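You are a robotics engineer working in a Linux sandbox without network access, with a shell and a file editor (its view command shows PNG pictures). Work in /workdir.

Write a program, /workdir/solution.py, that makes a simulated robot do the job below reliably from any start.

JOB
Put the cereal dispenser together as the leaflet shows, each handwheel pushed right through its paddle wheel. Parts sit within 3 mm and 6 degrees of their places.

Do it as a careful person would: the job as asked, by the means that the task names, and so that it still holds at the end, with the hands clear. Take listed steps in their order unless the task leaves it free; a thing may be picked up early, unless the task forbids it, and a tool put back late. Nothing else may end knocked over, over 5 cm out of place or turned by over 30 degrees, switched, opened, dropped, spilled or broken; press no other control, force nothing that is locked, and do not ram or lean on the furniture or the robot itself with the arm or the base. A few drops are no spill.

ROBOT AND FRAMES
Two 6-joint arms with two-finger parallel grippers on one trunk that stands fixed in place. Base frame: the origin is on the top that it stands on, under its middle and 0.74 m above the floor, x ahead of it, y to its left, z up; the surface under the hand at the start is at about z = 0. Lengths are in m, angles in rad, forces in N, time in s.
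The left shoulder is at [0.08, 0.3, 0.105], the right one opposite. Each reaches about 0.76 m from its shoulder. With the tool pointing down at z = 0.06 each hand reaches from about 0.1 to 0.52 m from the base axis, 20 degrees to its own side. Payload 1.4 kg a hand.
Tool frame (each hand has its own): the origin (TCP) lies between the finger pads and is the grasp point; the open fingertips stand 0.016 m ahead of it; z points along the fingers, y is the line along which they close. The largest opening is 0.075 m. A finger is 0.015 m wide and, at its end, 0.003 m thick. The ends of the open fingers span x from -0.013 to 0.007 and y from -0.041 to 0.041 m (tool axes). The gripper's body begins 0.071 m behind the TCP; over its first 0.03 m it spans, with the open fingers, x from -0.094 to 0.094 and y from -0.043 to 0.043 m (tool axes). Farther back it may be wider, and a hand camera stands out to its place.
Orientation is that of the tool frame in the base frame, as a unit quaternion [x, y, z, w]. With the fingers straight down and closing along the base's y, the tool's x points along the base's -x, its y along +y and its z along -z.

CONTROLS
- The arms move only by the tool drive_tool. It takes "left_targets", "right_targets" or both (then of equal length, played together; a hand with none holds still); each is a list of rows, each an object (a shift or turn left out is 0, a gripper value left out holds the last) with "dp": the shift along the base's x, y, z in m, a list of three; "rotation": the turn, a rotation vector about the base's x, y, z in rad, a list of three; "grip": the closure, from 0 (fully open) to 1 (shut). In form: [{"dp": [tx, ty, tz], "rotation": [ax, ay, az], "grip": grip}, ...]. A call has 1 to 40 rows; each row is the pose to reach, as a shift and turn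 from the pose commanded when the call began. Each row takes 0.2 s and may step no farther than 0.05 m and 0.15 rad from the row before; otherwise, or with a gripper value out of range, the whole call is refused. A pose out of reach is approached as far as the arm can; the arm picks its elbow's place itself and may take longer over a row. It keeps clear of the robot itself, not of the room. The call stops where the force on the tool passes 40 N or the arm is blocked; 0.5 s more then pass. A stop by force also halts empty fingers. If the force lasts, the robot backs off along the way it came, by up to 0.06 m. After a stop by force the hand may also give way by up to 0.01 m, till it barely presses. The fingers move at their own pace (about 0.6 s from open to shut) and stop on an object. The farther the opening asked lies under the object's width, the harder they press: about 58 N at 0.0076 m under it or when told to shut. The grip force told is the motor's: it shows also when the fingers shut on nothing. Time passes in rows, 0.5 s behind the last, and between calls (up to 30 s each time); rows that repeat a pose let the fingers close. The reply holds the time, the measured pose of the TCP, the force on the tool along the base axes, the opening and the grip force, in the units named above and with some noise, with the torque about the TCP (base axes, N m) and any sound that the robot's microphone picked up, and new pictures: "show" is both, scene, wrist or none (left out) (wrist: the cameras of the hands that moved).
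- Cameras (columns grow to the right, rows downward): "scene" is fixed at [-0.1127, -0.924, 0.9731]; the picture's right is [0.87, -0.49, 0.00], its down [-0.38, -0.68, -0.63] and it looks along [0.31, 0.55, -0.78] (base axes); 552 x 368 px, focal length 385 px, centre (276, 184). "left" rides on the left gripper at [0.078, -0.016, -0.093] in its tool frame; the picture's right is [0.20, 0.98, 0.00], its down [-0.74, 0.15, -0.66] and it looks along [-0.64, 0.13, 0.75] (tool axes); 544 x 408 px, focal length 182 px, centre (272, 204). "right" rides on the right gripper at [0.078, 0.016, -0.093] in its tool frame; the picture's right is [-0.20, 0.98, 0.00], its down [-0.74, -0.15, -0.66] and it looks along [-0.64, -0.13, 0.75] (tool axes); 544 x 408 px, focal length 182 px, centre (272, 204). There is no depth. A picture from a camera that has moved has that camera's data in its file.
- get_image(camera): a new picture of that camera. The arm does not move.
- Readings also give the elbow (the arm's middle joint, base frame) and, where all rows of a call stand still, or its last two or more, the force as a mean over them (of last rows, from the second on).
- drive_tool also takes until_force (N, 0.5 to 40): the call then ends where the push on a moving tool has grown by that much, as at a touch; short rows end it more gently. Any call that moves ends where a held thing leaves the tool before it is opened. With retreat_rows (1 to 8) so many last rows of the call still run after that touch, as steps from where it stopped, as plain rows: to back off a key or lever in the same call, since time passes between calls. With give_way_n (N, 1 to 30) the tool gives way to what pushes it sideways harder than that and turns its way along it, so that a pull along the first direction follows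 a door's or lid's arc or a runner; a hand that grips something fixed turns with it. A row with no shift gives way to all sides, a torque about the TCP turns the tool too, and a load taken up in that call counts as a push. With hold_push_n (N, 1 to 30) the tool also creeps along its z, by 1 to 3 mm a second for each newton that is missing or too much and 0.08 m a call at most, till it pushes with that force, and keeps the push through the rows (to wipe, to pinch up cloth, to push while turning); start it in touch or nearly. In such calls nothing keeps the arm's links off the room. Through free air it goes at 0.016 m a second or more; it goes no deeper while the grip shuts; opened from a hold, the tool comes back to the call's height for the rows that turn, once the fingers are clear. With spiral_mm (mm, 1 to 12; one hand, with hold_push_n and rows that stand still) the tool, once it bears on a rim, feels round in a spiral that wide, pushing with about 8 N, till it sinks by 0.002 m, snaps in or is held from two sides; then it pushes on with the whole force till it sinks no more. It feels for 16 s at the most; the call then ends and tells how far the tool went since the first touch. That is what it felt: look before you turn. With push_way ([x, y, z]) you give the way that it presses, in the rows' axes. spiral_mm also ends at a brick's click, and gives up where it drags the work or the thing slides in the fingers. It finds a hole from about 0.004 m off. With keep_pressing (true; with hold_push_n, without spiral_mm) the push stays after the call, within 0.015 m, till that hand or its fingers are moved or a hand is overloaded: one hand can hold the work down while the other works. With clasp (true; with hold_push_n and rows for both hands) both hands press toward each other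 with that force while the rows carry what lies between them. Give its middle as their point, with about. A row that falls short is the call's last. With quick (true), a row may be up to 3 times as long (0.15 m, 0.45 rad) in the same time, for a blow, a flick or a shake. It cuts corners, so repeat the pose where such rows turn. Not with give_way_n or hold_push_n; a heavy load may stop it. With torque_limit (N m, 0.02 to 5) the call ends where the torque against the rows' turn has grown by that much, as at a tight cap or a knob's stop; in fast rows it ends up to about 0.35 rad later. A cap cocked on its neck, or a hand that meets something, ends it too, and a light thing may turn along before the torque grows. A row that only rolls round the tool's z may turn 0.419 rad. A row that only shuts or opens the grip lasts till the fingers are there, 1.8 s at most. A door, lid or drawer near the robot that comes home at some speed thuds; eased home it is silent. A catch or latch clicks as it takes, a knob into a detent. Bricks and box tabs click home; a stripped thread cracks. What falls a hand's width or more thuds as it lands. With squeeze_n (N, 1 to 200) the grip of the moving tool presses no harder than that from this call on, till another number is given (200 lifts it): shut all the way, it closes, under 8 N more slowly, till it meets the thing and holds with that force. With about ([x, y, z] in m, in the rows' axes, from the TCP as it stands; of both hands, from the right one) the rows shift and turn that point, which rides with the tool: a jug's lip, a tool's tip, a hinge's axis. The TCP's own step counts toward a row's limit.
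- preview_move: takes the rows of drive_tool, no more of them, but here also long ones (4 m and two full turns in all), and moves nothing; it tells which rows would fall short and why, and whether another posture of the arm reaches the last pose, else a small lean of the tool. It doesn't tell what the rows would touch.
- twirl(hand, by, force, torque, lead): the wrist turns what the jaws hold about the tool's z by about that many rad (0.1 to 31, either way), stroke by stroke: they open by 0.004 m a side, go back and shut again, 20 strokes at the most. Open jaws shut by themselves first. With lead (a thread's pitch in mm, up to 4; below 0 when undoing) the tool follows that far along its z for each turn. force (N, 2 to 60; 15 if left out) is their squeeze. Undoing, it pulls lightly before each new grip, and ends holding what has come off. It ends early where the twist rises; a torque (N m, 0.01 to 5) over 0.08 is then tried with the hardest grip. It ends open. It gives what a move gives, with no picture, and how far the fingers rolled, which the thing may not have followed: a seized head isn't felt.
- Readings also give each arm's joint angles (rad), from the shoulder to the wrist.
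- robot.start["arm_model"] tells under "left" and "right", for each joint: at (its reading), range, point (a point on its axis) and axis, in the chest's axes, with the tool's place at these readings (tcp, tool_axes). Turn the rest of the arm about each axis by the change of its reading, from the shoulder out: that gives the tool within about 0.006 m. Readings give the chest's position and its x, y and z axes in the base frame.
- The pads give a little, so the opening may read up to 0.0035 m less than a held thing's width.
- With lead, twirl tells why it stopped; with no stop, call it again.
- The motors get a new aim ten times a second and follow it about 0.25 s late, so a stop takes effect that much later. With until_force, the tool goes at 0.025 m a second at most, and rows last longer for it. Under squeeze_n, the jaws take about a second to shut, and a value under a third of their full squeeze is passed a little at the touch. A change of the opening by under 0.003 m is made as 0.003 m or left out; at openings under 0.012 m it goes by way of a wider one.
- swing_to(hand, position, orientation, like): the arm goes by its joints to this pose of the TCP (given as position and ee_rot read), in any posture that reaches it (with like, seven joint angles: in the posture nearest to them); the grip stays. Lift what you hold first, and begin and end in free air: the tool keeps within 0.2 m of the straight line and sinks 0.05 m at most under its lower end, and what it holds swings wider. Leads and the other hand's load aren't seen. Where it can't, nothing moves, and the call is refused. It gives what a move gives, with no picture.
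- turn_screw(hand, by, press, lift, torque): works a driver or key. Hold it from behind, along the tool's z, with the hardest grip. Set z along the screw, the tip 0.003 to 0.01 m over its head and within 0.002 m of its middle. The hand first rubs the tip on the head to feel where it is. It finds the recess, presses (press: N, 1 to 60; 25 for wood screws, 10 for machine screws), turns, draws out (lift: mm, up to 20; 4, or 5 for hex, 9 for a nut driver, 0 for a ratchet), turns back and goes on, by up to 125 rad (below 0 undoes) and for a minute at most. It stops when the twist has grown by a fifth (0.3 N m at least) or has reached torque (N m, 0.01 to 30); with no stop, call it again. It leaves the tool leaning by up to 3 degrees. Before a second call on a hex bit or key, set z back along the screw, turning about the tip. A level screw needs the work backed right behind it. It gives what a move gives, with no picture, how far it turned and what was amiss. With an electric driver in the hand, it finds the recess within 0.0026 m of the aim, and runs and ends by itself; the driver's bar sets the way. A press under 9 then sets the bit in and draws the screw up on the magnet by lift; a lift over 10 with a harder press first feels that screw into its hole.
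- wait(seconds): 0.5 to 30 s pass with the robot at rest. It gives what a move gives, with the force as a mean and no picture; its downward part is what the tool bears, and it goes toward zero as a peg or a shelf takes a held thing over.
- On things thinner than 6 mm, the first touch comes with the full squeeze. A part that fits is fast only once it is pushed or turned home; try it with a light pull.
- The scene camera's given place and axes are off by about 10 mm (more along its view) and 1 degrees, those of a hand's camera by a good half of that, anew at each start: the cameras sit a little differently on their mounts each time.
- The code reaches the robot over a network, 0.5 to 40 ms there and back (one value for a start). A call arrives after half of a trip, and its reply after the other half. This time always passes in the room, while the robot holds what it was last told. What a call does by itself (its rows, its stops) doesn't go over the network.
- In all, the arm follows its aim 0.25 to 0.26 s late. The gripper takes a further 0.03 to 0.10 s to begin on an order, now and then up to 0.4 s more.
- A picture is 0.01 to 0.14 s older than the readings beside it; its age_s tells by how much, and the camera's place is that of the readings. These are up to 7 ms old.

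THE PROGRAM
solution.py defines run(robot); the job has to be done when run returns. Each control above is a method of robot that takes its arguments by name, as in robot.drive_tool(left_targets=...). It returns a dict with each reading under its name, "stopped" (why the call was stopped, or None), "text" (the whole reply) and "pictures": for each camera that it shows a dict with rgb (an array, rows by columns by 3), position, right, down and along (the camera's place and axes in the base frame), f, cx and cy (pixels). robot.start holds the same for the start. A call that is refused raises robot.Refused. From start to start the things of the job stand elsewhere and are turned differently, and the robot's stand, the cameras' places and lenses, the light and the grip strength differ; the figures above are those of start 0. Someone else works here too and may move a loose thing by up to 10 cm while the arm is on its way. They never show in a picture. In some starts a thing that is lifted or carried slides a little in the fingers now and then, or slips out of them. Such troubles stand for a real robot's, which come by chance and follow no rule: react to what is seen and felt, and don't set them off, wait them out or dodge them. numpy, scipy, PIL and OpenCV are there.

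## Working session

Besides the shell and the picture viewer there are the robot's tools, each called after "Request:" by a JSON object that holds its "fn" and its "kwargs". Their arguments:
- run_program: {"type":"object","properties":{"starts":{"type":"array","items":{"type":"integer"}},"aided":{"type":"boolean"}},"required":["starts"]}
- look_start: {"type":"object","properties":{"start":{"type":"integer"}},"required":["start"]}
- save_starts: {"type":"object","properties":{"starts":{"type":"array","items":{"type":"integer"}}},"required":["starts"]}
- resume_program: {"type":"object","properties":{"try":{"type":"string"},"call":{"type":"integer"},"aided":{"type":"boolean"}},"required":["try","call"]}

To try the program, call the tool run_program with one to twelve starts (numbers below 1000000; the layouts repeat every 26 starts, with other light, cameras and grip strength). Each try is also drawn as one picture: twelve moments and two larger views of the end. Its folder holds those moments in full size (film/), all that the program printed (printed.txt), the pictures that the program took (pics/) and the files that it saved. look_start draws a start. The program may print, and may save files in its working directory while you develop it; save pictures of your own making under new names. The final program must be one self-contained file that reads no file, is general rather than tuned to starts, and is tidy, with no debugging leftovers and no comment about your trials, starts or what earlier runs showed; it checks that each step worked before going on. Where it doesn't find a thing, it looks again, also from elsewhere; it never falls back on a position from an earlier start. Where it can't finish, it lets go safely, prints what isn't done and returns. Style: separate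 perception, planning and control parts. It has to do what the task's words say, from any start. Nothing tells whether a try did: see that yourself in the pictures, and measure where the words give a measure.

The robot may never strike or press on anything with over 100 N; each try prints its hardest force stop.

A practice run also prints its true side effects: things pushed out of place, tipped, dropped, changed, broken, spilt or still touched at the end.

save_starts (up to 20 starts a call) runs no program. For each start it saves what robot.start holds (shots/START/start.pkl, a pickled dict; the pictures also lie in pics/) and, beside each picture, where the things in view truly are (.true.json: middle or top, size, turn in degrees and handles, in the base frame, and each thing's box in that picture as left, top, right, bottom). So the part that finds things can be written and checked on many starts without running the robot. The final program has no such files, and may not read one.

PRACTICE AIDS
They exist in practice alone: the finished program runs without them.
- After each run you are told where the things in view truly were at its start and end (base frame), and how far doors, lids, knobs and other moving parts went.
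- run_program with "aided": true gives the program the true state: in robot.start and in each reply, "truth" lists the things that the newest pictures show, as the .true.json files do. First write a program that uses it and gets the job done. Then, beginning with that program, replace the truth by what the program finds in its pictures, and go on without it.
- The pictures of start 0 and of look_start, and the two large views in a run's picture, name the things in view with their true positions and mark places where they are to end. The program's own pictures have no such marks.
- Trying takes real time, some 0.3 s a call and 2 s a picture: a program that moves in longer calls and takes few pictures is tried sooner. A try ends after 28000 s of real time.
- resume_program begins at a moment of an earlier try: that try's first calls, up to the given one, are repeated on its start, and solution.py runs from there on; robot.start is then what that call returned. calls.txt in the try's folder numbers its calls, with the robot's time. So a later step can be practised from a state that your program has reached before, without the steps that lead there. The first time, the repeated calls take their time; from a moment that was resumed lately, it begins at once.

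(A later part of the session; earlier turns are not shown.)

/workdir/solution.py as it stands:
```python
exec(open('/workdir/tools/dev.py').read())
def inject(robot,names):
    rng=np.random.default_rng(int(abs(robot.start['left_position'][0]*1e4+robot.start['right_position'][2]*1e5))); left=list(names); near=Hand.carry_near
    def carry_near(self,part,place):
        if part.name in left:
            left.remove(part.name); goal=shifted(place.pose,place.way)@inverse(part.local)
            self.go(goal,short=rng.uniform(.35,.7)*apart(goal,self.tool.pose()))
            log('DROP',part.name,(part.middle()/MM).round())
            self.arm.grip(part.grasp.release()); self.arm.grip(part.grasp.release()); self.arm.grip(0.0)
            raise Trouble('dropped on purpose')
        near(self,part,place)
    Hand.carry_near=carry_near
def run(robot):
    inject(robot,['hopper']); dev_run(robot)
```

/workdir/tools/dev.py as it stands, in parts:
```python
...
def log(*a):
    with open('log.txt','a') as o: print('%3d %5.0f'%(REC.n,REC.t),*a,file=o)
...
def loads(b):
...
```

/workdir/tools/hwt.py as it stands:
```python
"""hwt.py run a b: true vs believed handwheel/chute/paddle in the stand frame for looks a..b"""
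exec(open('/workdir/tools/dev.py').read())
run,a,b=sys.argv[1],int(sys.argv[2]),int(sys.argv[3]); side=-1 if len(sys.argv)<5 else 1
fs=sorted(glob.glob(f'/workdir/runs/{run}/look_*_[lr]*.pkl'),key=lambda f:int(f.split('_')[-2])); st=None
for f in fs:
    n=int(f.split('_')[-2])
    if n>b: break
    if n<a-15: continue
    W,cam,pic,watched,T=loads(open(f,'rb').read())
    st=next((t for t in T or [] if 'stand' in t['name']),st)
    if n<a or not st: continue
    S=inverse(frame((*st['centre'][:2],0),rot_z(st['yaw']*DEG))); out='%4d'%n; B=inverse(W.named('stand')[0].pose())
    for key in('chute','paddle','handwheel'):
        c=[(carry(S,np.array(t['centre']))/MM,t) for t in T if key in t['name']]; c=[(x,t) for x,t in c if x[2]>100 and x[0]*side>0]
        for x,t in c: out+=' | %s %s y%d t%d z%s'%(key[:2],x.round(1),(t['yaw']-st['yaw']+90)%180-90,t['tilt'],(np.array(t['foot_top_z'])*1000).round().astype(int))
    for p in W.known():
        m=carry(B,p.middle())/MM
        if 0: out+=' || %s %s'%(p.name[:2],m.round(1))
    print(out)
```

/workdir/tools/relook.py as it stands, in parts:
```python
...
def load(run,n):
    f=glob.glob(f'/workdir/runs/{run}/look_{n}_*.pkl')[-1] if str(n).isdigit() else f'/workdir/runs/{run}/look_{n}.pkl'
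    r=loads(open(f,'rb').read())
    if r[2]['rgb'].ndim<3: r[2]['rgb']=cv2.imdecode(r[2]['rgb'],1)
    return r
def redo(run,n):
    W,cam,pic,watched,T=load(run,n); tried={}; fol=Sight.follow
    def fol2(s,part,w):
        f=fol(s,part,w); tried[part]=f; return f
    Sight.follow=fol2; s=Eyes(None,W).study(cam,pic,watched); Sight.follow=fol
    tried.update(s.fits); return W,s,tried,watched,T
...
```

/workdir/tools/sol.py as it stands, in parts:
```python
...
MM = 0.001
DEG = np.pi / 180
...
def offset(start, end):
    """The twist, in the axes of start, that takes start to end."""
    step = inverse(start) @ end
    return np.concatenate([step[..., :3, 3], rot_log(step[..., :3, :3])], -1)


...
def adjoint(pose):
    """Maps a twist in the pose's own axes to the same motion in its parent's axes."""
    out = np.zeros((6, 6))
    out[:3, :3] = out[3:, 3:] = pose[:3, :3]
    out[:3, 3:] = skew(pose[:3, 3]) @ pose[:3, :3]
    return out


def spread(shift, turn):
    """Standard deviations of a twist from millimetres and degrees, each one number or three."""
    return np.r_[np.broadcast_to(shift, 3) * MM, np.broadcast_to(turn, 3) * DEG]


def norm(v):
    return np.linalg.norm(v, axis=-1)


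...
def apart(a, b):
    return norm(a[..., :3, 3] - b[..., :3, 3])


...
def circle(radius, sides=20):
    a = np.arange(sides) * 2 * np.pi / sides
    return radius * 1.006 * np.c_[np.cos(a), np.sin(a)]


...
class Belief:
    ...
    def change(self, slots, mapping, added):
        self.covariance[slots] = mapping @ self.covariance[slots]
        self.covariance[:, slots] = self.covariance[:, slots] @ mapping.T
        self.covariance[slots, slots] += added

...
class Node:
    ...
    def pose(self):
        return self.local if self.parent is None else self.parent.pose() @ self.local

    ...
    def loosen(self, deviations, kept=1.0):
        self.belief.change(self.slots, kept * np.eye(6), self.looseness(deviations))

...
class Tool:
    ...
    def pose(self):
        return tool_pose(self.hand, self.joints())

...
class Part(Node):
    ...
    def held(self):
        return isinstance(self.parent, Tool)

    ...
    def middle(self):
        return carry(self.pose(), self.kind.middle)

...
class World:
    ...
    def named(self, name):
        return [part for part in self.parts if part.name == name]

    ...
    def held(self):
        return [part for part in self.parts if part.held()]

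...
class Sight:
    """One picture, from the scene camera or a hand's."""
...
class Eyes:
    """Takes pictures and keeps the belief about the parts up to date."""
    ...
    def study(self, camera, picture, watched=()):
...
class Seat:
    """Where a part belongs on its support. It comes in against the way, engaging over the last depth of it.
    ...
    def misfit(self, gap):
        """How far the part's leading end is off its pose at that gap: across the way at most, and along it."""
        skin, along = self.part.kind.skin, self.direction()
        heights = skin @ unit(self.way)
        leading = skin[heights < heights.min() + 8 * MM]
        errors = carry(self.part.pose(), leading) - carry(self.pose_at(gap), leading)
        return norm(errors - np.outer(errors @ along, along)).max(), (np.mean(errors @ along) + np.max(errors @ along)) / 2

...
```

```bash
cd /workdir; export OMP_NUM_THREADS=1 OPENBLAS_NUM_THREADS=1; awk '$1>=305 && $1<=350' runs/073_start370/log.txt | grep -v "misfit@6\|misfit@0" | cut -c1-130; python3 tools/hwt.py 073_start370 308 350 | cut -c1-150
```

```text
305   637   glide err [ 0.3 -0.4 -0.7] [0.1 0.2 0. ] F [0.5, -0.7, -0.7]
306   637  look left  orha 0.52/130
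307   641   glide err [-0.1 -0.2  1.2] [-0.2 -0.2 -0.1] F [-0.2, 0.8, -1.4]
308   643   glide err [-0.5  0.2 -2.1] [ 0.1  0.2 -0. ] F [-1.0, 1.3, -2.4]
309   646   glide err [0.1 0.8 2.1] [-0.2 -0.1  0. ] F [-0.6, 1.6, -0.5]
310   649   glide err [-0.4 -1.1 -0.8] [0.2 0.1 0.1] F [0.3, -1.1, 0.1]
311   649  look left  orha 0.51/129
312   652   glide err [-2.   0.9 -0.1] [-0.1  0.1  0.1] F [-1.1, 1.4, -2.1]
312   652    misfit@54 0.8 2.1 [-0.6 -2.1  0.4 -0.1 -0.1  0.1]
313   652  look left  orha 0.51/120
313   652    misfit@54 0.8 4.0 [ 0.6 -4.   0.3 -0.1 -0.2 -0.3]
314   654   glide err [ 0.3 -2.1 -0.8] [ 0.   0.1 -0.3] F [2.0, -2.8, 0.1]
315   657   glide err [-0.2 -1.4  0.7] [-0.1 -0.  -0.3] F [1.7, -1.8, -0.5]
316   659   glide err [ 0.9 -0.  -0.4] [-0.  -0.   0.1] F [-0.1, -1.8, -0.5]
317   659  look left  orha 0.52/129
318   662   glide err [ 0.4  0.9 -0.2] [-0.1  0.1  0.1] F [0.0, -0.3, -2.1]
319   662  look left  orha 0.51/129
320   666   glide err [-2.5  1.4  2.4] [-0.3 -0.   0.2] F [-2.0, 2.4, -1.0]
320   666    misfit@54 2.0 2.7 [-0.9 -2.7  1.6  0.1 -0.3  0.2]
321   666  look left  orha 0.50/120
321   666    misfit@54 1.8 3.6 [-0.4 -3.6  1.7  0.  -0.3 -0. ]
322   668   glide err [ 0.2 -1.9 -1. ] [ 0.1  0.1 -0.2] F [1.6, -1.5, -1.3]
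323   670   glide err [ 0.2 -0.6  0.6] [-0.1  0.1 -0.2] F [0.7, -0.5, -1.4]
324   670  look left  orha 0.51/129
325   673   glide err [-4.   1.  -0.7] [-0.   0.1 -0.1] F [-2.3, 0.8, -2.0]
325   673    misfit@54 1.6 4.2 [-1.5 -4.2  0.8 -0.1 -0.  -0.1]
326   677   circle 11 F [-0.5, 0.4, -1.7]
326   677    misfit@54 2.1 3.2 [-1.2 -3.2  1.9 -0.  -0.  -0.2]
327   681   circle 16 F [-1.6, -0.4, 0.1]
328   681  look left  orha 0.53/120
328   681    misfit@54 2.1 3.9 [-0.7 -3.9  2.   0.1 -0.2 -0.4]
329   683   glide err [-0.6 -1.7 -2. ] [ 0.4  0.2 -0.1] F [1.4, -0.1, -2.0]
330   686   glide err [-0.6 -0.7 -0. ] [ 0.2  0.1 -0.2] F [0.8, -1.0, -1.1]
331   688   glide err [-0.9 -0.1 -0.7] [ 0.1 -0.   0. ] F [0.9, -0.4, -1.4]
332   688  look left  orha 0.52/129
333   691   glide err [ 0.9  0.6 -1.7] [0.2 0.  0.3] F [0.0, 0.1, -1.4]
334   693   glide err [-0.   0.4 -1.3] [0.2 0.1 0.2] F [0.0, -1.0, -1.3]
335   696   glide err [ 0.8  0.3 -0.6] [0.1 0.  0.3] F [1.2, -2.7, -0.3]
336   696  look left  orha 0.52/129
337   699   glide err [-2.8  1.6  4.7] [-0.7 -0.2  0. ] F [-1.0, 2.5, -2.0]
337   699    misfit@54 6.2 3.0 [ 0.4 -3.   6.   0.4 -0.7  0. ]
338   702   circle 11 F [-1.8, 1.4, -0.3]
338   702    misfit@54 7.3 2.3 [ 1.3 -2.3  6.9  0.4 -0.7 -0.2]
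339   702  look left  orha 0.46/120
339   702    misfit@54 7.5 3.5 [ 1.9 -3.5  6.9  0.4 -0.7 -0.4]
340   704   glide err [-0.7 -1.8 -0.6] [ 0.1  0.1 -0.5] F [2.1, -3.1, -0.4]
341   707   glide err [-0.8 -1.8  2.5] [-0.3 -0.  -0.5] F [1.2, -1.7, -1.0]
342   710   glide err [-0.2  0.2 -0.1] [-0.  -0.1 -0. ] F [0.0, 0.0, -1.9]
343   710  look left  orha 0.51/130
344   713   glide err [-2.9  1.6  2.5] [-0.4 -0.2  0. ] F [-2.8, 1.7, -0.9]
344   713    misfit@54 3.7 3.1 [-1.1 -3.1  3.3  0.2 -0.4  0. ]
345   716   circle 11 F [-0.9, 2.0, -1.5]
345   716    misfit@54 4.0 2.7 [-0.7 -2.8  3.7  0.4 -0.4 -0. ]
346   716  look left  orha 0.49/120
346   716    misfit@54 4.1 3.7 [-0.1 -3.7  3.8  0.4 -0.4 -0.1]
347   718   glide err [-0.6 -1.5 -1.2] [ 0.1  0.1 -0.3] F [1.1, -2.0, -0.4]
348   721   glide err [-0.1 -0.5  1.4] [-0.2 -0.2 -0. ] F [0.4, -1.8, -0.8]
349   723   glide err [ 0.2 -0.3  0.8] [-0.1 -0.  -0. ] F [0.1, -0.9, -1.0]
350   723  look left  orha 0.52/129
 311 | ch [-59.8   0.6 139. ] y0 t0 z[106 172] | pa [-59.8   0.6 157. ] y0 t90 z[137 178] | ha [-60.9 -75.5 156. ] y1 t90 z[135 177]
 313 | ch [-60.    1.6 139. ] y-1 t0 z[106 172] | pa [-60.    1.6 157. ] y-1 t90 z[135 179] | ha [-61.1 -68.4 158. ] y1 t90 z[137 179]
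 317 | ch [-60.    1.6 139. ] y-1 t0 z[106 172] | pa [-60.    1.6 157. ] y-1 t90 z[135 179] | ha [-62.4 -72.7 156. ] y2 t90 z[135 177]
 319 | ch [-60.    1.6 139. ] y-1 t0 z[106 172] | pa [-60.    1.6 157. ] y-1 t90 z[135 179] | ha [-63.2 -73.8 158. ] y2 t90 z[137 179]
 321 | ch [-60.2   2.6 141. ] y-1 t4 z[106 176] | pa [-59.3   3.8 159. ] y-1 t86 z[134 184] | ha [-62.2 -67.6 160. ] y2 t90 z[139 181]
 324 | ch [-60.    1.6 139. ] y-1 t0 z[106 172] | pa [-60.    1.6 157. ] y-1 t90 z[133 181] | ha [-62.4 -72.7 158. ] y2 t90 z[137 179]
 328 | ch [-60.2   2.6 141. ] y-1 t3 z[106 175] | pa [-59.5   4.8 159. ] y-2 t87 z[134 184] | ha [-63.2 -67.7 160. ] y1 t90 z[139 181]
 332 | ch [-60.    1.6 139. ] y-1 t0 z[106 172] | pa [-60.2   2.6 157. ] y-1 t90 z[133 181] | ha [-63.4 -72.8 156. ] y2 t90 z[135 178]
 336 | ch [-60.    1.6 139. ] y-1 t0 z[106 172] | pa [-60.2   2.6 157. ] y-1 t90 z[133 181] | ha [-63.2 -73.8 157. ] y3 t90 z[136 178]
 339 | ch [-60.2   2.6 141. ] y-1 t3 z[106 175] | pa [-59.5   4.8 159. ] y-2 t87 z[134 184] | ha [-60.2 -67.2 165. ] y0 t90 z[144 186]
 343 | ch [-60.    1.6 139. ] y-1 t0 z[106 172] | pa [-60.2   2.6 157. ] y-1 t90 z[133 181] | ha [-63.4 -72.8 157. ] y2 t90 z[136 178]
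 346 | ch [-60.2   2.6 141. ] y-1 t3 z[106 175] | pa [-59.5   4.8 159. ] y-2 t87 z[134 184] | ha [-62.2 -67.6 162. ] y0 t90 z[141 183]
 350 | ch [-60.    1.6 139. ] y-1 t0 z[106 172] | pa [-60.2   2.6 157. ] y-1 t90 z[133 181] | ha [-63.5 -71.8 158. ] y1 t90 z[137 179]
```

```bash
cd /workdir; export OMP_NUM_THREADS=1 OPENBLAS_NUM_THREADS=1; p(){ echo "== $1"; awk -v a=$2 -v b=$3 '$1>=a && $1<=b' runs/$1/log.txt | grep -v "misfit@6" | awk '!s[$0]++' | cut -c1-120; python3 tools/hwt.py $1 $2 $3 $4| cut -c1-150; }; p 070_start336 313 319; p 070_start344 312 322; p 073_start362 335 343; p 070_start339 398 406 1
```

```text
== 070_start336
313   634   glide err [-0.7  0.9  1.7] [ 0.  -0.   0.1] F [-1.5, 1.4, -1.4]
313   634    misfit@54 2.5 0.6 [-0.9 -0.6  2.3  0.   0.   0.1]
314   634  look left  orha 0.44/49
314   634    misfit@54 2.8 1.4 [-0.7 -1.4  2.7  0.  -0.   0. ]
315   642   glide err [-4.6 -1.2  3.2] [-0.4  1.1 -0.7] F [1.6, -1.2, -0.2]
315   642    misfit@0 2.7 2.4 [ 1.5 -2.4  2.6 -1.1 -0.3 -0.7]
316   646   circle 11 F [-0.6, 1.4, -1.1]
316   646    misfit@0 2.4 1.7 [ 1.2 -1.7  2.2 -0.8 -0.8 -0.8]
317   646  look left  orha 0.49/41 !ch 0.31/91
317   646    misfit@0 1.8 3.1 [ 0.5 -3.1  1.7 -0.7 -0.6 -1.1]
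318   649   glide err [-6.4 -0.6  2.3] [-0.5  1.2 -0.9] F [0.2, 1.5, -0.7]
318   649    misfit@0 1.8 4.3 [ 1.  -4.2  1.5 -1.3 -0.4 -0.9]
319   652   circle 11 F [-2.6, 2.7, -0.7]
319   652    misfit@0 1.7 2.6 [ 0.7 -2.6  1.6 -1.1 -0.6 -0.9]
 314 | ch [-61.    1.1 140. ] y0 t2 z[106 174] | pa [-61.    2.1 158. ] y0 t88 z[133 182] | ha [-61.3 -63.9 159. ] y0 t90 z[135 183]
 317 | ch [-58.   2. 140.] y-1 t2 z[106 174] | pa [-57.9   3.  158. ] y-1 t88 z[133 182] | ha [-59.4 -10.9 158. ] y0 t89 z[134 183]
== 070_start344
312   703   glide err [-1.3 -0.3 -0.6] [ 0.3  0.1 -0.2] F [1.7, -2.8, 0.9]
312   703    misfit@54 0.7 1.3 [ 0.5 -1.3 -0.2 -0.2  0.3 -0.2]
313   703  look left  orha 0.58/46
313   703    misfit@54 0.5 -0.0 [-0.1  0.  -0.4 -0.1  0.4  0. ]
315   718   glide err [-7.6  2.5  2. ] [ 0.1  1.3 -0.7] F [-1.6, 0.9, 0.7]
315   718    misfit@0 0.6 5.8 [-1.1 -5.7  1.2 -1.3 -0.1 -0.7]
316   723   circle 11 F [-1.4, 1.7, 0.7]
316   723    misfit@0 4.7 2.5 [-1.  -2.5  5.5 -1.1 -0.6 -1. ]
317   731   circle 16 F [-0.6, -1.7, 1.8]
317   731    misfit@0 0.5 4.6 [-0.7 -4.5  2.2 -2.5  0.3 -1.3]
319   742   circle 23 F [-2.2, 4.0, 0.3]
320   742  look left  orha 0.59/38
320   742    misfit@0 5.9 3.3 [-0.  -3.3  7.  -1.7 -0.4 -1.8]
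321   747   glide err [-8.6  2.5  3. ] [ 0.1  1.8 -0.9] F [-2.0, 1.5, 0.4]
321   747    misfit@0 0.5 6.8 [-0.7 -6.7  1.9 -1.8 -0.1 -0.9]
322   753   circle 11 F [-2.5, 3.0, -1.5]
322   753    misfit@0 4.8 4.0 [-0.7 -3.9  5.6 -1.1 -0.8 -1.2]
 313 | ch [-59.7   0.7 139. ] y0 t0 z[106 172] | pa [-59.8   1.7 157. ] y0 t90 z[133 181] | ha [-58.8 -62.8 156. ] y0 t90 z[132 180]
 320 | ch [-58.   3. 143.] y0 t7 z[106 180] | pa [-57.4   6.1 163. ] y1 t88 z[139 187] | ha [-57.9 -12.2 164. ] y1 t89 z[140 188]
== 073_start362
335   671   glide err [-0.  -0.7  0.6] [ 0.2 -0.   0.4] F [-0.3, 0.2, -0.1]
335   671    misfit@54 1.2 0.1 [ 0.4 -0.1  1.2  0.   0.2  0.4]
336   671  look left  orha 0.43/50
336   671    misfit@54 1.1 1.2 [ 0.6 -1.2  0.9  0.   0.2  0.2]
337   679   glide err [-6.9 -0.1  1.7] [-0.1  0.7 -0.4] F [-2.1, 0.1, 1.0]
337   679    misfit@0 0.8 4.5 [-0.3 -4.5  1.3 -0.7  0.  -0.4]
338   682   circle 11 F [-3.5, 3.8, -1.5]
338   682    misfit@0 1.2 4.1 [ 0.3 -4.   1.6 -0.9 -0.3 -0.8]
339   686   circle 16 F [-0.9, 0.4, 0.4]
339   686    misfit@0 2.0 2.6 [ 0.9 -2.6  2.2 -1.3 -0.2 -0.8]
340   692   circle 23 F [-3.3, 0.5, 0.3]
341   692  look left  orha 0.49/44
341   692    misfit@0 2.7 3.2 [ 0.2 -3.1  3.8 -1.8 -0.4 -1.4]
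342   695   glide err [-6.5 -0.4  3.6] [-0.4  1.2 -0.8] F [-0.8, 1.9, 0.5]
342   695    misfit@0 2.1 4.4 [ 0.2 -4.3  2.9 -1.2 -0.3 -0.8]
343   698   circle 11 F [-2.1, 2.4, -1.8]
343   698    misfit@0 3.3 3.4 [ 0.3 -3.4  3.9 -1.  -0.3 -0.7]
 336 | ch [-59.3   0.2 139. ] y0 t0 z[106 172] | pa [-59.2   1.2 157. ] y0 t90 z[133 181] | ha [-58.9 -63.2 158. ] y0 t90 z[134 181]
 341 | ch [-59.    3.2 141. ] y0 t4 z[106 176] | pa [-58.8   5.2 160. ] y-1 t87 z[135 185] | ha [-59.5 -10.8 160. ] y0 t88 z[135 185]
== 070_start339
398   914   glide err [-3.9 -0.2 -0.7] [-0.2  0.8 -0. ] F [-0.5, 0.0, -2.0]
398   914    misfit@54 1.3 4.1 [-0.5 -4.  -0.7 -0.8 -0.1 -0. ]
399   918   circle 11 F [0.0, 1.9, 0.0]
399   918    misfit@54 0.2 -0.0 [-0.2  0.   0.2 -0.1  0.2 -0.1]
400   918  look right  grha 0.44/49
400   918    misfit@54 1.0 0.1 [-0.6 -0.1  0.6  0.   0.3  0.2]
401   926   glide err [-8.3 -0.7  1.2] [ 0.   1.3 -0.3] F [-3.1, 0.4, -0.6]
401   926    misfit@0 0.7 6.1 [-0.6 -6.   0.3 -1.3  0.3 -0.3]
402   929   circle 11 F [-2.0, 0.4, 1.0]
402   929    misfit@0 0.9 5.9 [-0.3 -5.8  0.6 -2.   0.3 -0.2]
403   933   circle 16 F [-1.3, 0.3, 4.5]
403   933    misfit@0 1.1 5.7 [-0.4 -5.4  1.  -2.7 -0.  -0.2]
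404   939   circle 23 F [-3.7, 1.2, 1.1]
405   939  look right  grha 0.52/34
405   939    misfit@0 0.7 6.3 [-0.1 -6.   1.5 -3.   0.  -0.2]
406   943   glide err [2.7 0.9 1.5] [ 0.5 -0.4  0.2] F [0.4, 0.2, 0.5]
 400 | ch [ 60.7   0.6 139. ] y-1 t0 z[106 172] | pa [ 60.7   0.6 157. ] y-1 t90 z[133 181] | ha [ 59.7 -63.9 158. ] y0 t90 z[134 182]
 405 | ch [ 59.8   1.7 140. ] y0 t1 z[106 174] | pa [ 60.    2.7 158. ] y0 t89 z[133 182] | ha [ 60.4 -15.6 159. ] y-2 t87 z[133 184]
```

```bash
cd /workdir; export OMP_NUM_THREADS=1 OPENBLAS_NUM_THREADS=1; cat > tools/hwc.py <<'EOF'
"""hwc.py runs: true gap of the handwheel at the last look before letting go and at the first after the push"""
exec(open('/workdir/tools/dev.py').read())
def gap(d,n,col):
    f=glob.glob(f'{d}/look_{n}_[lr]*.pkl')
    if not f: return 'none'
    W,cam,pic,watched,T=loads(open(f[0],'rb').read()); R=W.named('stand')[0].pose()[:3,:3].T
    tc=[t for t in T if 'chute' in t['name']]; th=[t for t in T if t['name'].startswith(col) and 'handwheel' in t['name']]
    if not tc or not th: return 'no truth'
    th=th[0]; tc=min(tc,key=lambda t:norm(np.array(t['centre'])-th['centre'])); v=R@(np.array(th['centre'])-tc['centre'])/MM
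    return 'gap %4.1f cht %d hwt %d z %d'%(-v[1]-10.3+18*np.sin(tc['tilt']*DEG),tc['tilt'],th['tilt'],th['centre'][2]*1000)
for d in sum([sorted(glob.glob('/workdir/runs/%s*'%a)) for a in sys.argv[1:]],[]):
    L=[l.split() for l in open(d+'/log.txt')]; hw=None; st=0
    for w in L:
        if len(w)<3: continue
        if w[2]=='MOVE': hw=(w[3],w[5]) if 'handwheel' in w and 'seat' in w else None; st=0; res=None
        elif hw and w[2]=='look':
            last=int(w[0])
            if st==1:
                a=gap(d,before,hw[0])
                if os.environ.get('ALL') or 'gap' not in a or float(a.split()[1])>2: print(d[-12:],hw[0][0]+hw[1][0],'bel %4.1f'%res,'|',a,'|',gap(d,last,hw[0]))
                hw=None
        elif hw and w[2]=='misfit@0' and not st: res=float(w[4])
        elif hw and w[2]=='grip' and res is not None and not st: st=1; before=last
EOF
python3 tools/hwc.py 06 07
```

```text
060_start305 ol bel  2.9 | gap  3.4 cht 2 hwt 89 z 159 | gap  0.7 cht 0 hwt 91 z 157
060_start305 gr bel  2.9 | gap  4.1 cht 1 hwt 89 z 157 | gap -0.2 cht 0 hwt 91 z 157
060_start322 gr bel  2.6 | gap  2.1 cht 1 hwt 88 z 158 | gap  0.7 cht 0 hwt 91 z 157
060_start324 ol bel  2.2 | gap  3.9 cht 0 hwt 89 z 158 | gap  0.8 cht 0 hwt 91 z 157
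060_start325 gr bel  0.3 | gap  2.4 cht 1 hwt 88 z 158 | gap  1.0 cht 0 hwt 91 z 157Traceback (most recent call last):
  File "/workdir/tools/hwc.py", line 12, in <module>
    L=[l.split() for l in open(d+'/log.txt')]; hw=None; st=0
                          ~~~~^^^^^^^^^^^^^^
FileNotFoundError: [Errno 2] No such file or directory: '/workdir/runs/062_start309/log.txt'
```

```bash
cd /workdir; export OMP_NUM_THREADS=1 OPENBLAS_NUM_THREADS=1; python3 tools/hwc.py 063 064 065 066 067 069 07 2>&1 | tail -40
```

```text
069_start321 gr bel  3.9 | gap  6.3 cht 2 hwt 87 z 159 | gap  0.9 cht 0 hwt 91 z 157
069_start325 ol bel  1.4 | gap  2.3 cht 1 hwt 90 z 157 | gap  0.1 cht 0 hwt 91 z 157
070_start336 ol bel  3.7 | gap  5.0 cht 1 hwt 90 z 157 | gap -0.3 cht 0 hwt 91 z 157
070_start337 ol bel  0.2 | gap  2.1 cht 1 hwt 90 z 158 | gap -0.2 cht 0 hwt 91 z 157
070_start339 ol bel  3.5 | gap  3.5 cht 2 hwt 88 z 159 | gap  0.9 cht 0 hwt 91 z 157
070_start339 gl bel  1.2 | gap  3.4 cht 2 hwt 90 z 159 | gap  0.7 cht 0 hwt 91 z 157
070_start340 gr bel -0.5 | gap  6.1 cht 0 hwt 88 z 157 | gap  0.2 cht 0 hwt 91 z 157
070_start343 ol bel  0.8 | gap  2.2 cht 1 hwt 89 z 158 | gap  1.0 cht 0 hwt 91 z 157
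070_start345 gr bel  2.1 | gap  2.4 cht 2 hwt 87 z 158 | gap  0.8 cht 0 hwt 91 z 157
070_start346 ol bel  0.9 | gap  2.1 cht 0 hwt 90 z 157 | gap -0.1 cht 0 hwt 91 z 157
070_start348 gr bel -2.4 | gap  3.8 cht 0 hwt 89 z 157 | gap -0.2 cht 0 hwt 91 z 157
071_start349 ol bel  1.9 | gap  3.8 cht 3 hwt 88 z 159 | gap  0.8 cht 0 hwt 91 z 157
071_start349 gr bel  1.7 | gap  3.1 cht 1 hwt 89 z 157 | gap -0.2 cht 0 hwt 91 z 157
071_start350 ol bel  2.3 | gap  2.1 cht 1 hwt 89 z 159 | gap  0.9 cht 0 hwt 91 z 157
071_start352 ol bel  1.1 | gap  2.2 cht 1 hwt 90 z 159 | gap  0.9 cht 0 hwt 91 z 157
073_start365 ol bel  3.0 | gap  3.5 cht 2 hwt 88 z 158 | gap  0.9 cht 0 hwt 91 z 157
```

```bash
cd /workdir; export OMP_NUM_THREADS=1 OPENBLAS_NUM_THREADS=1; cat > tools/hwd.py <<'EOF'
"""hwd.py runs: the look after each first-stage press: believed and true gap, how the chute showed"""
exec(open('/workdir/tools/relook.py').read().split("if __name__")[0])
for d in sum([sorted(glob.glob('/workdir/runs/%s*'%a)) for a in sys.argv[1:]],[]):
    L=[l.split() for l in open(d+'/log.txt')]; hw=None; c=0
    for i,w in enumerate(L):
        if len(w)<3: continue
        if w[2]=='MOVE': hw=(w[3],w[5]) if 'handwheel' in w and 'seat' in w else None
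        elif hw and w[2]=='misfit@54' and L[i-1][2]=='look' and c<14:
            n=int(w[0]); c+=1
            W,s,tried,watched,T=redo(d.split('/')[-1],n); p=W.named(hw[0]+' handwheel')[0]; R=W.named('stand')[0].pose()[:3,:3].T
            ch=min(W.named('chute'),key=lambda c:apart(c.pose(),p.pose())); f=tried.get(ch)
            tc=[t for t in T if 'chute' in t['name']]; th=[t for t in T if t['name'].startswith(hw[0]) and 'handwheel' in t['name']]
            if not tc or not th: continue
            th=th[0]; tc=min(tc,key=lambda t:norm(np.array(t['centre'])-th['centre'])); v=R@(np.array(th['centre'])-tc['centre'])/MM
            camp=R@(W.cameras[hw[1]].pose()[:3,3]-ch.middle())/MM
            print(d[-3:],n,'B' if camp[1]<-150 else 'S',hw[1][0],'across',w[3],'bel %.1f'%(54+float(w[4])),'true %.1f'%(-v[1]-10.3+18*np.sin(tc['tilt']*DEG)),'cht',tc['tilt'],'seen' if ch in s.fits else 'NO','%.2f/%d'%(f.support,f.size) if f else '', 'beltilt %.1f'%(offset(ch.home,ch.local)[3]/DEG))
EOF
python3 tools/hwd.py 069 07 > /tmp/hwd.txt; wc -l /tmp/hwd.txt; echo; sort -k10,10n /tmp/hwd.txt | awk '{printf "%s%s/%s/%s/%s/t%s/%s/%s  ", $3,$4,$6,$8,$10,$12,($13=="NO"?"NO":""),substr($14,3,2)} END{print ""}' | fold -w 4000
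```

```text
171 /tmp/hwd.txt

Bl/2.0/52.0/51.3/t0/NO/30  Bl/2.0/53.6/52.4/t0/NO/31  Br/0.3/54.2/52.8/t0//43  Bl/0.2/54.6/53.1/t0/NO/31  Bl/1.1/55.2/53.1/t0//38  Bl/0.5/54.0/53.2/t0/NO/31  Bl/0.7/54.2/53.3/t0//33  Sl/1.0/53.5/53.3/t0//61  Bl/0.4/55.0/53.3/t0//36  Sl/0.7/53.7/53.7/t0//58  Br/1.1/54.8/53.7/t0//41  Br/0.7/54.8/53.7/t0//46  Br/0.6/54.4/53.7/t0//43  Br/0.4/54.8/53.8/t0//42  Sl/0.9/53.1/53.8/t0//71  Sl/0.8/53.8/53.9/t0//50  Bl/1.4/55.4/54.0/t0//41  Sl/0.6/54.4/54.1/t0//67  Br/0.6/54.2/54.1/t0//42  Br/1.0/54.1/54.2/t0//38  Br/0.8/53.7/54.3/t0//40  Sl/0.3/54.8/54.3/t0//64  Sl/0.1/54.6/54.4/t0//53  Br/0.5/53.3/54.5/t0//39  Sl/0.9/54.7/54.5/t0//64  Br/0.7/53.9/54.7/t0//33  Br/1.6/54.4/54.7/t0//37  Sl/0.8/54.3/54.7/t0//65  Br/1.1/54.3/54.7/t0//43  Br/1.2/54.0/54.8/t0//38  Br/0.8/54.3/54.9/t0//39  Sl/0.9/55.6/54.9/t0//64  Sl/0.6/54.9/54.9/t0//72  Br/1.1/55.2/55.0/t0//35  Br/0.3/55.5/55.0/t0//37  Br/0.2/53.8/55.0/t0//42  Sl/0.9/54.2/55.1/t1//48  Br/1.3/55.3/55.1/t0//39  Br/2.8/55.5/55.1/t0//38  Bl/1.4/55.4/55.1/t0//33  Bl/0.8/55.3/55.1/t0//40  Br/1.0/54.6/55.2/t0//44  Bl/2.6/54.2/55.2/t2/NO/21  Br/0.5/55.5/55.2/t0//42  Bl/2.5/56.0/55.3/t1//35  Br/1.3/55.8/55.3/t0//43  Bl/2.8/55.4/55.4/t2/NO/25  Br/0.6/54.9/55.5/t0//36  Sl/0.6/55.8/55.5/t0//60  Bl/0.6/55.7/55.5/t0//35  Br/1.4/56.3/55.9/t0//41  Br/1.6/54.6/55.9/t0//44  Sl/1.2/55.1/56.0/t2//54  Br/0.5/55.2/56.0/t0//44  Sl/1.4/54.9/56.0/t0//69  Bl/0.8/56.4/56.0/t0//40  Bl/1.3/57.1/56.0/t0//41  Br/0.6/55.4/56.1/t0//40  Bl/0.8/56.5/56.1/t0//39  Bl/0.5/56.4/56.1/t0//40  Br/0.5/55.8/56.2/t0//42  Sl/0.8/56.0/56.3/t0//53  Bl/1.4/55.8/56.3/t0//35  Br/2.6/56.2/56.3/t0//38  Br/2.1/56.0/56.3/t0//38  Br/0.9/55.8/56.3/t0//40  Br/1.2/56.0/56.5/t0//38  Bl/5.3/54.4/56.5/t4/NO/16  Sl/1.7/56.7/56.5/t0//71  Br/1.6/56.0/56.5/t0//38  Sl/0.6/57.1/56.6/t0//66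  Sl/1.2/56.4/56.7/t0//59  Bl/2.4/56.3/56.7/t1/NO/29  Sl/0.7/56.9/56.7/t0//57  Br/0.7/56.3/56.7/t0//43  Br/0.9/54.8/56.8/t1/NO/32  Br/0.9/57.1/56.8/t0//47  Sl/0.7/56.8/56.8/t0//51  Br/1.3/55.6/56.8/t0//46  Sl/0.3/55.9/56.8/t0//63  Br/1.1/56.6/56.8/t0//41  Sl/2.0/56.4/56.9/t0//65  Br/0.7/55.8/56.9/t0//44  Br/1.9/56.0/56.9/t0//43  Sl/1.8/55.7/56.9/t0//46  Sl/1.0/55.3/56.9/t0//65  Sl/1.4/56.3/57.0/t0//81  Br/1.4/55.7/57.1/t0//45  Bl/1.2/55.9/57.1/t1//38  Sl/0.5/56.1/57.1/t0/NO/32  Bl/2.4/57.5/57.1/t3/NO/24  Br/0.9/56.0/57.1/t0//42  Bl/0.9/57.7/57.1/t0//39  Bl/0.5/58.5/57.1/t0//41  Br/1.6/57.1/57.2/t0//43  Bl/0.6/56.4/57.2/t0/NO/29  Bl/0.7/57.9/57.2/t0//38  Br/1.7/56.5/57.3/t0//45  Bl/1.6/57.6/57.3/t1/NO/28  Bl/0.7/57.3/57.3/t1/NO/30  Br/1.4/55.6/57.3/t0//40  Sl/1.8/56.4/57.3/t0//75  Sl/2.7/56.7/57.4/t2/NO/22  Br/0.7/55.3/57.5/t0//35  Br/1.1/56.5/57.5/t0//37  Br/1.0/56.0/57.5/t0//39  Sl/3.3/55.9/57.6/t2//52  Sl/1.2/57.7/57.7/t0//68  Sl/1.1/58.0/57.7/t0//73  Sl/0.6/58.0/57.7/t0//68  Sl/0.7/58.1/57.7/t0//69  Bl/0.9/57.8/57.7/t0//38  Sl/1.8/56.9/57.8/t2//53  Bl/1.9/58.6/57.8/t0//37  Sl/0.1/57.2/57.8/t0//53  Sl/1.3/58.1/57.9/t1//68  Sl/2.2/56.7/58.0/t1//36  Bl/1.1/57.0/58.1/t1//38  Bl/1.5/58.1/58.1/t0//37  Sl/3.4/57.3/58.2/t2/NO/31  Bl/2.8/57.5/58.3/t2/NO/26  Bl/3.4/56.1/58.3/t3/NO/20  Bl/3.9/56.6/58.3/t2/NO/20  Sl/0.7/57.8/58.3/t0//74  Br/1.9/56.8/58.4/t0//37  Sl/1.0/58.3/58.6/t0//65  Bl/3.6/57.0/58.6/t3/NO/21  Bl/2.5/58.4/58.6/t2/NO/23  Bl/2.1/57.4/58.6/t2/NO/22  Bl/0.7/58.8/58.6/t2/NO/30  Sl/1.2/58.2/58.7/t0//67  Bl/0.8/58.0/58.7/t0//41  Bl/1.8/57.1/58.7/t1/NO/29  Sl/2.5/57.4/58.8/t0//68  Sl/1.5/58.1/58.8/t0//74  Sl/1.9/58.7/59.0/t1//65  Bl/2.1/58.2/59.0/t1/NO/31  Sl/1.0/55.6/59.0/t0//34  Bl/1.3/59.7/59.2/t0//40  Sl/1.3/56.9/59.4/t1//35  Sl/3.7/58.4/59.6/t3//34  Bl/5.1/57.6/59.6/t4/NO/16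  Bl/2.7/59.9/59.6/t1/NO/30  Bl/0.5/58.4/59.7/t0//41  Br/1.4/57.3/59.8/t0//44  Sl/0.8/58.0/59.8/t0//39  Bl/9.4/57.4/60.4/t4/NO/15  Bl/7.4/57.4/60.6/t4/NO/11  Sl/7.5/57.5/60.6/t3/NO/09  Sl/0.9/58.8/60.8/t0//36  Br/2.0/54.9/60.9/t0//48  Sl/4.1/57.7/60.9/t3/NO/03  Br/3.8/58.7/61.0/t3/NO/21  Br/3.3/58.2/61.0/t3/NO/18  Bl/1.4/59.6/61.0/t1/NO/33  Bl/2.0/59.7/61.0/t1//35  Sl/2.1/57.9/61.0/t3/NO/03  Sl/2.
6/58.1/61.0/t3/NO/03  Br/2.8/55.4/61.2/t0//45  Br/5.2/58.8/61.2/t1/NO/33  Sl/1.8/57.6/61.2/t4/NO/04  Br/4.4/59.1/61.3/t1/NO/28  Br/1.8/57.9/61.3/t4/NO/15  Sl/4.4/56.6/61.3/t0/NO/32  Br/3.8/59.7/61.4/t2/NO/17  Br/3.5/58.1/61.4/t2/NO/20  Br/3.1/58.5/61.5/t2/NO/23  Bl/3.2/58.8/61.9/t5/NO/22  Sl/5.6/59.9/61.9/t2//45  Br/4.7/59.0/62.3/t1//36  Br/1.8/57.4/62.3/t7/NO/17  
```

```bash
cd /workdir; export OMP_NUM_THREADS=1 OPENBLAS_NUM_THREADS=1; cat > tools/hwe.py <<'EOF'
"""hwe.py runs: as hwd, with the chute free to slide and tip"""
exec(open('/workdir/tools/relook.py').read().split("if __name__")[0])
G=os.environ.get('G','misfit@54')
for d in sum([sorted(glob.glob('/workdir/runs/%s*'%a)) for a in sys.argv[1:]],[]):
    L=[l.split() for l in open(d+'/log.txt')]; hw=None; c=0
    for i,w in enumerate(L):
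        if len(w)<3: continue
        if w[2]=='MOVE': hw=(w[3],w[5]) if 'handwheel' in w and 'seat' in w else None
        elif hw and w[2]==G and L[i-1][2]=='look' and c<14:
            n=int(w[0]); c+=1
            W,cam,pic,watched,T=load(d.split('/')[-1],n); p=W.named(hw[0]+' handwheel')[0]; R=W.named('stand')[0].pose()[:3,:3].T
            if not p.held(): continue
            ch=min(W.named('chute'),key=lambda c:apart(c.pose(),p.pose()))
            ch.loosen(spread((0.7,1.5,0),(0,0,0.7)))
            tw=adjoint(at(0,29,16))[:,3]*float(os.environ.get('S',2.5))*DEG
            W.belief.change(ch.slots,np.eye(6),np.outer(tw,tw))
            tried={}; fol=Sight.follow
            def fol2(s,part,w_):
                f=fol(s,part,w_); tried[part]=f; return f
            Sight.follow=fol2; s=Eyes(None,W).study(cam,pic,watched); Sight.follow=fol; f=tried.get(ch)
            tc=[t for t in T if 'chute' in t['name']]; th=[t for t in T if t['name'].startswith(hw[0]) and 'handwheel' in t['name']]
            if not tc or not th: continue
            th=th[0]; tc=min(tc,key=lambda t:norm(np.array(t['centre'])-th['centre'])); v=R@(np.array(th['centre'])-tc['centre'])/MM
            camp=R@(W.cameras[hw[1]].pose()[:3,3]-ch.middle())/MM
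            seat=Seat(p,Seat(ch,None,at(),(0,0,1),0),at(0,-10.3,HOLE_Z),(0,-70,0),61); a,g=seat.misfit(0.0)
            print(d[-3:],n,('B' if camp[1]<-150 else 'S')+hw[1][0],'%.1f %.1f %.1f'%(a/MM,g/MM,-v[1]-10.3+18*np.sin(tc['tilt']*DEG)),tc['tilt'],'%.1f'%(-offset(ch.home,ch.local)[3]/DEG),int(ch in s.fits),'%.2f %d'%(f.support,f.size) if f else '0 0')
EOF
python3 tools/hwe.py 069 07 > /tmp/hwe.txt; cat > tools/hwf.py <<'EOF'
import sys,numpy as np,cv2
R=[l.split() for l in open(sys.argv[1])]; im=np.full((520,1500,3),255,np.uint8); col={'Bl':(0,0,220),'Br':(0,150,0),'Sl':(220,0,0),'Sr':(200,0,200)}
lo=float(sys.argv[2])
for k,(i,j,x0,y0,s,nm) in enumerate(((5,4,lo,lo,32,'true gap vs believed'),(6,7,-1,-3,40,'true tilt vs believed'),(5,7,lo,-3,32,'true gap vs believed tilt'))):
    P=lambda x,y:(int(30+500*k+(x-x0)*s),int(490-(y-y0)*s))
    for v in range(0,15):
        cv2.line(im,P(x0+v,y0),P(x0+v,y0+14),(230,230,230)) if v*s<460 else 0; cv2.line(im,P(x0,y0+v),P(x0+460/s,y0+v),(230,230,230))
        if v*s<460: cv2.putText(im,'%d'%(x0+v),(P(x0+v,y0)[0]-8,510),0,.4,(0,0,0)); cv2.putText(im,'%d'%(y0+v),(500*k+5,P(x0,y0+v)[1]+4),0,.4,(0,0,0))
    cv2.putText(im,nm,(500*k+60,15),0,.5,(0,0,0))
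    for r in R: cv2.circle(im,P(float(r[i])+(np.random.rand()-.5)*.5*(i==6),float(r[j])),4,col[r[2]],-1 if r[8]=='1' else 1)
cv2.imwrite('/workdir/view/a.png',im)
EOF
python3 tools/hwf.py /tmp/hwe.txt 50; awk '$9==0' /tmp/hwe.txt | awk '{printf "%s %s %s true %s t%s sup %s | ",$1,$2,$3,$6,$7,$10}'
```

```text
344 356 Bl true 51.3 t0 sup 0.33 | 344 417 Bl true 58.7 t1 sup 0.32 | 344 430 Bl true 55.2 t2 sup 0.31 | 344 455 Bl true 58.3 t2 sup 0.31 | 
```

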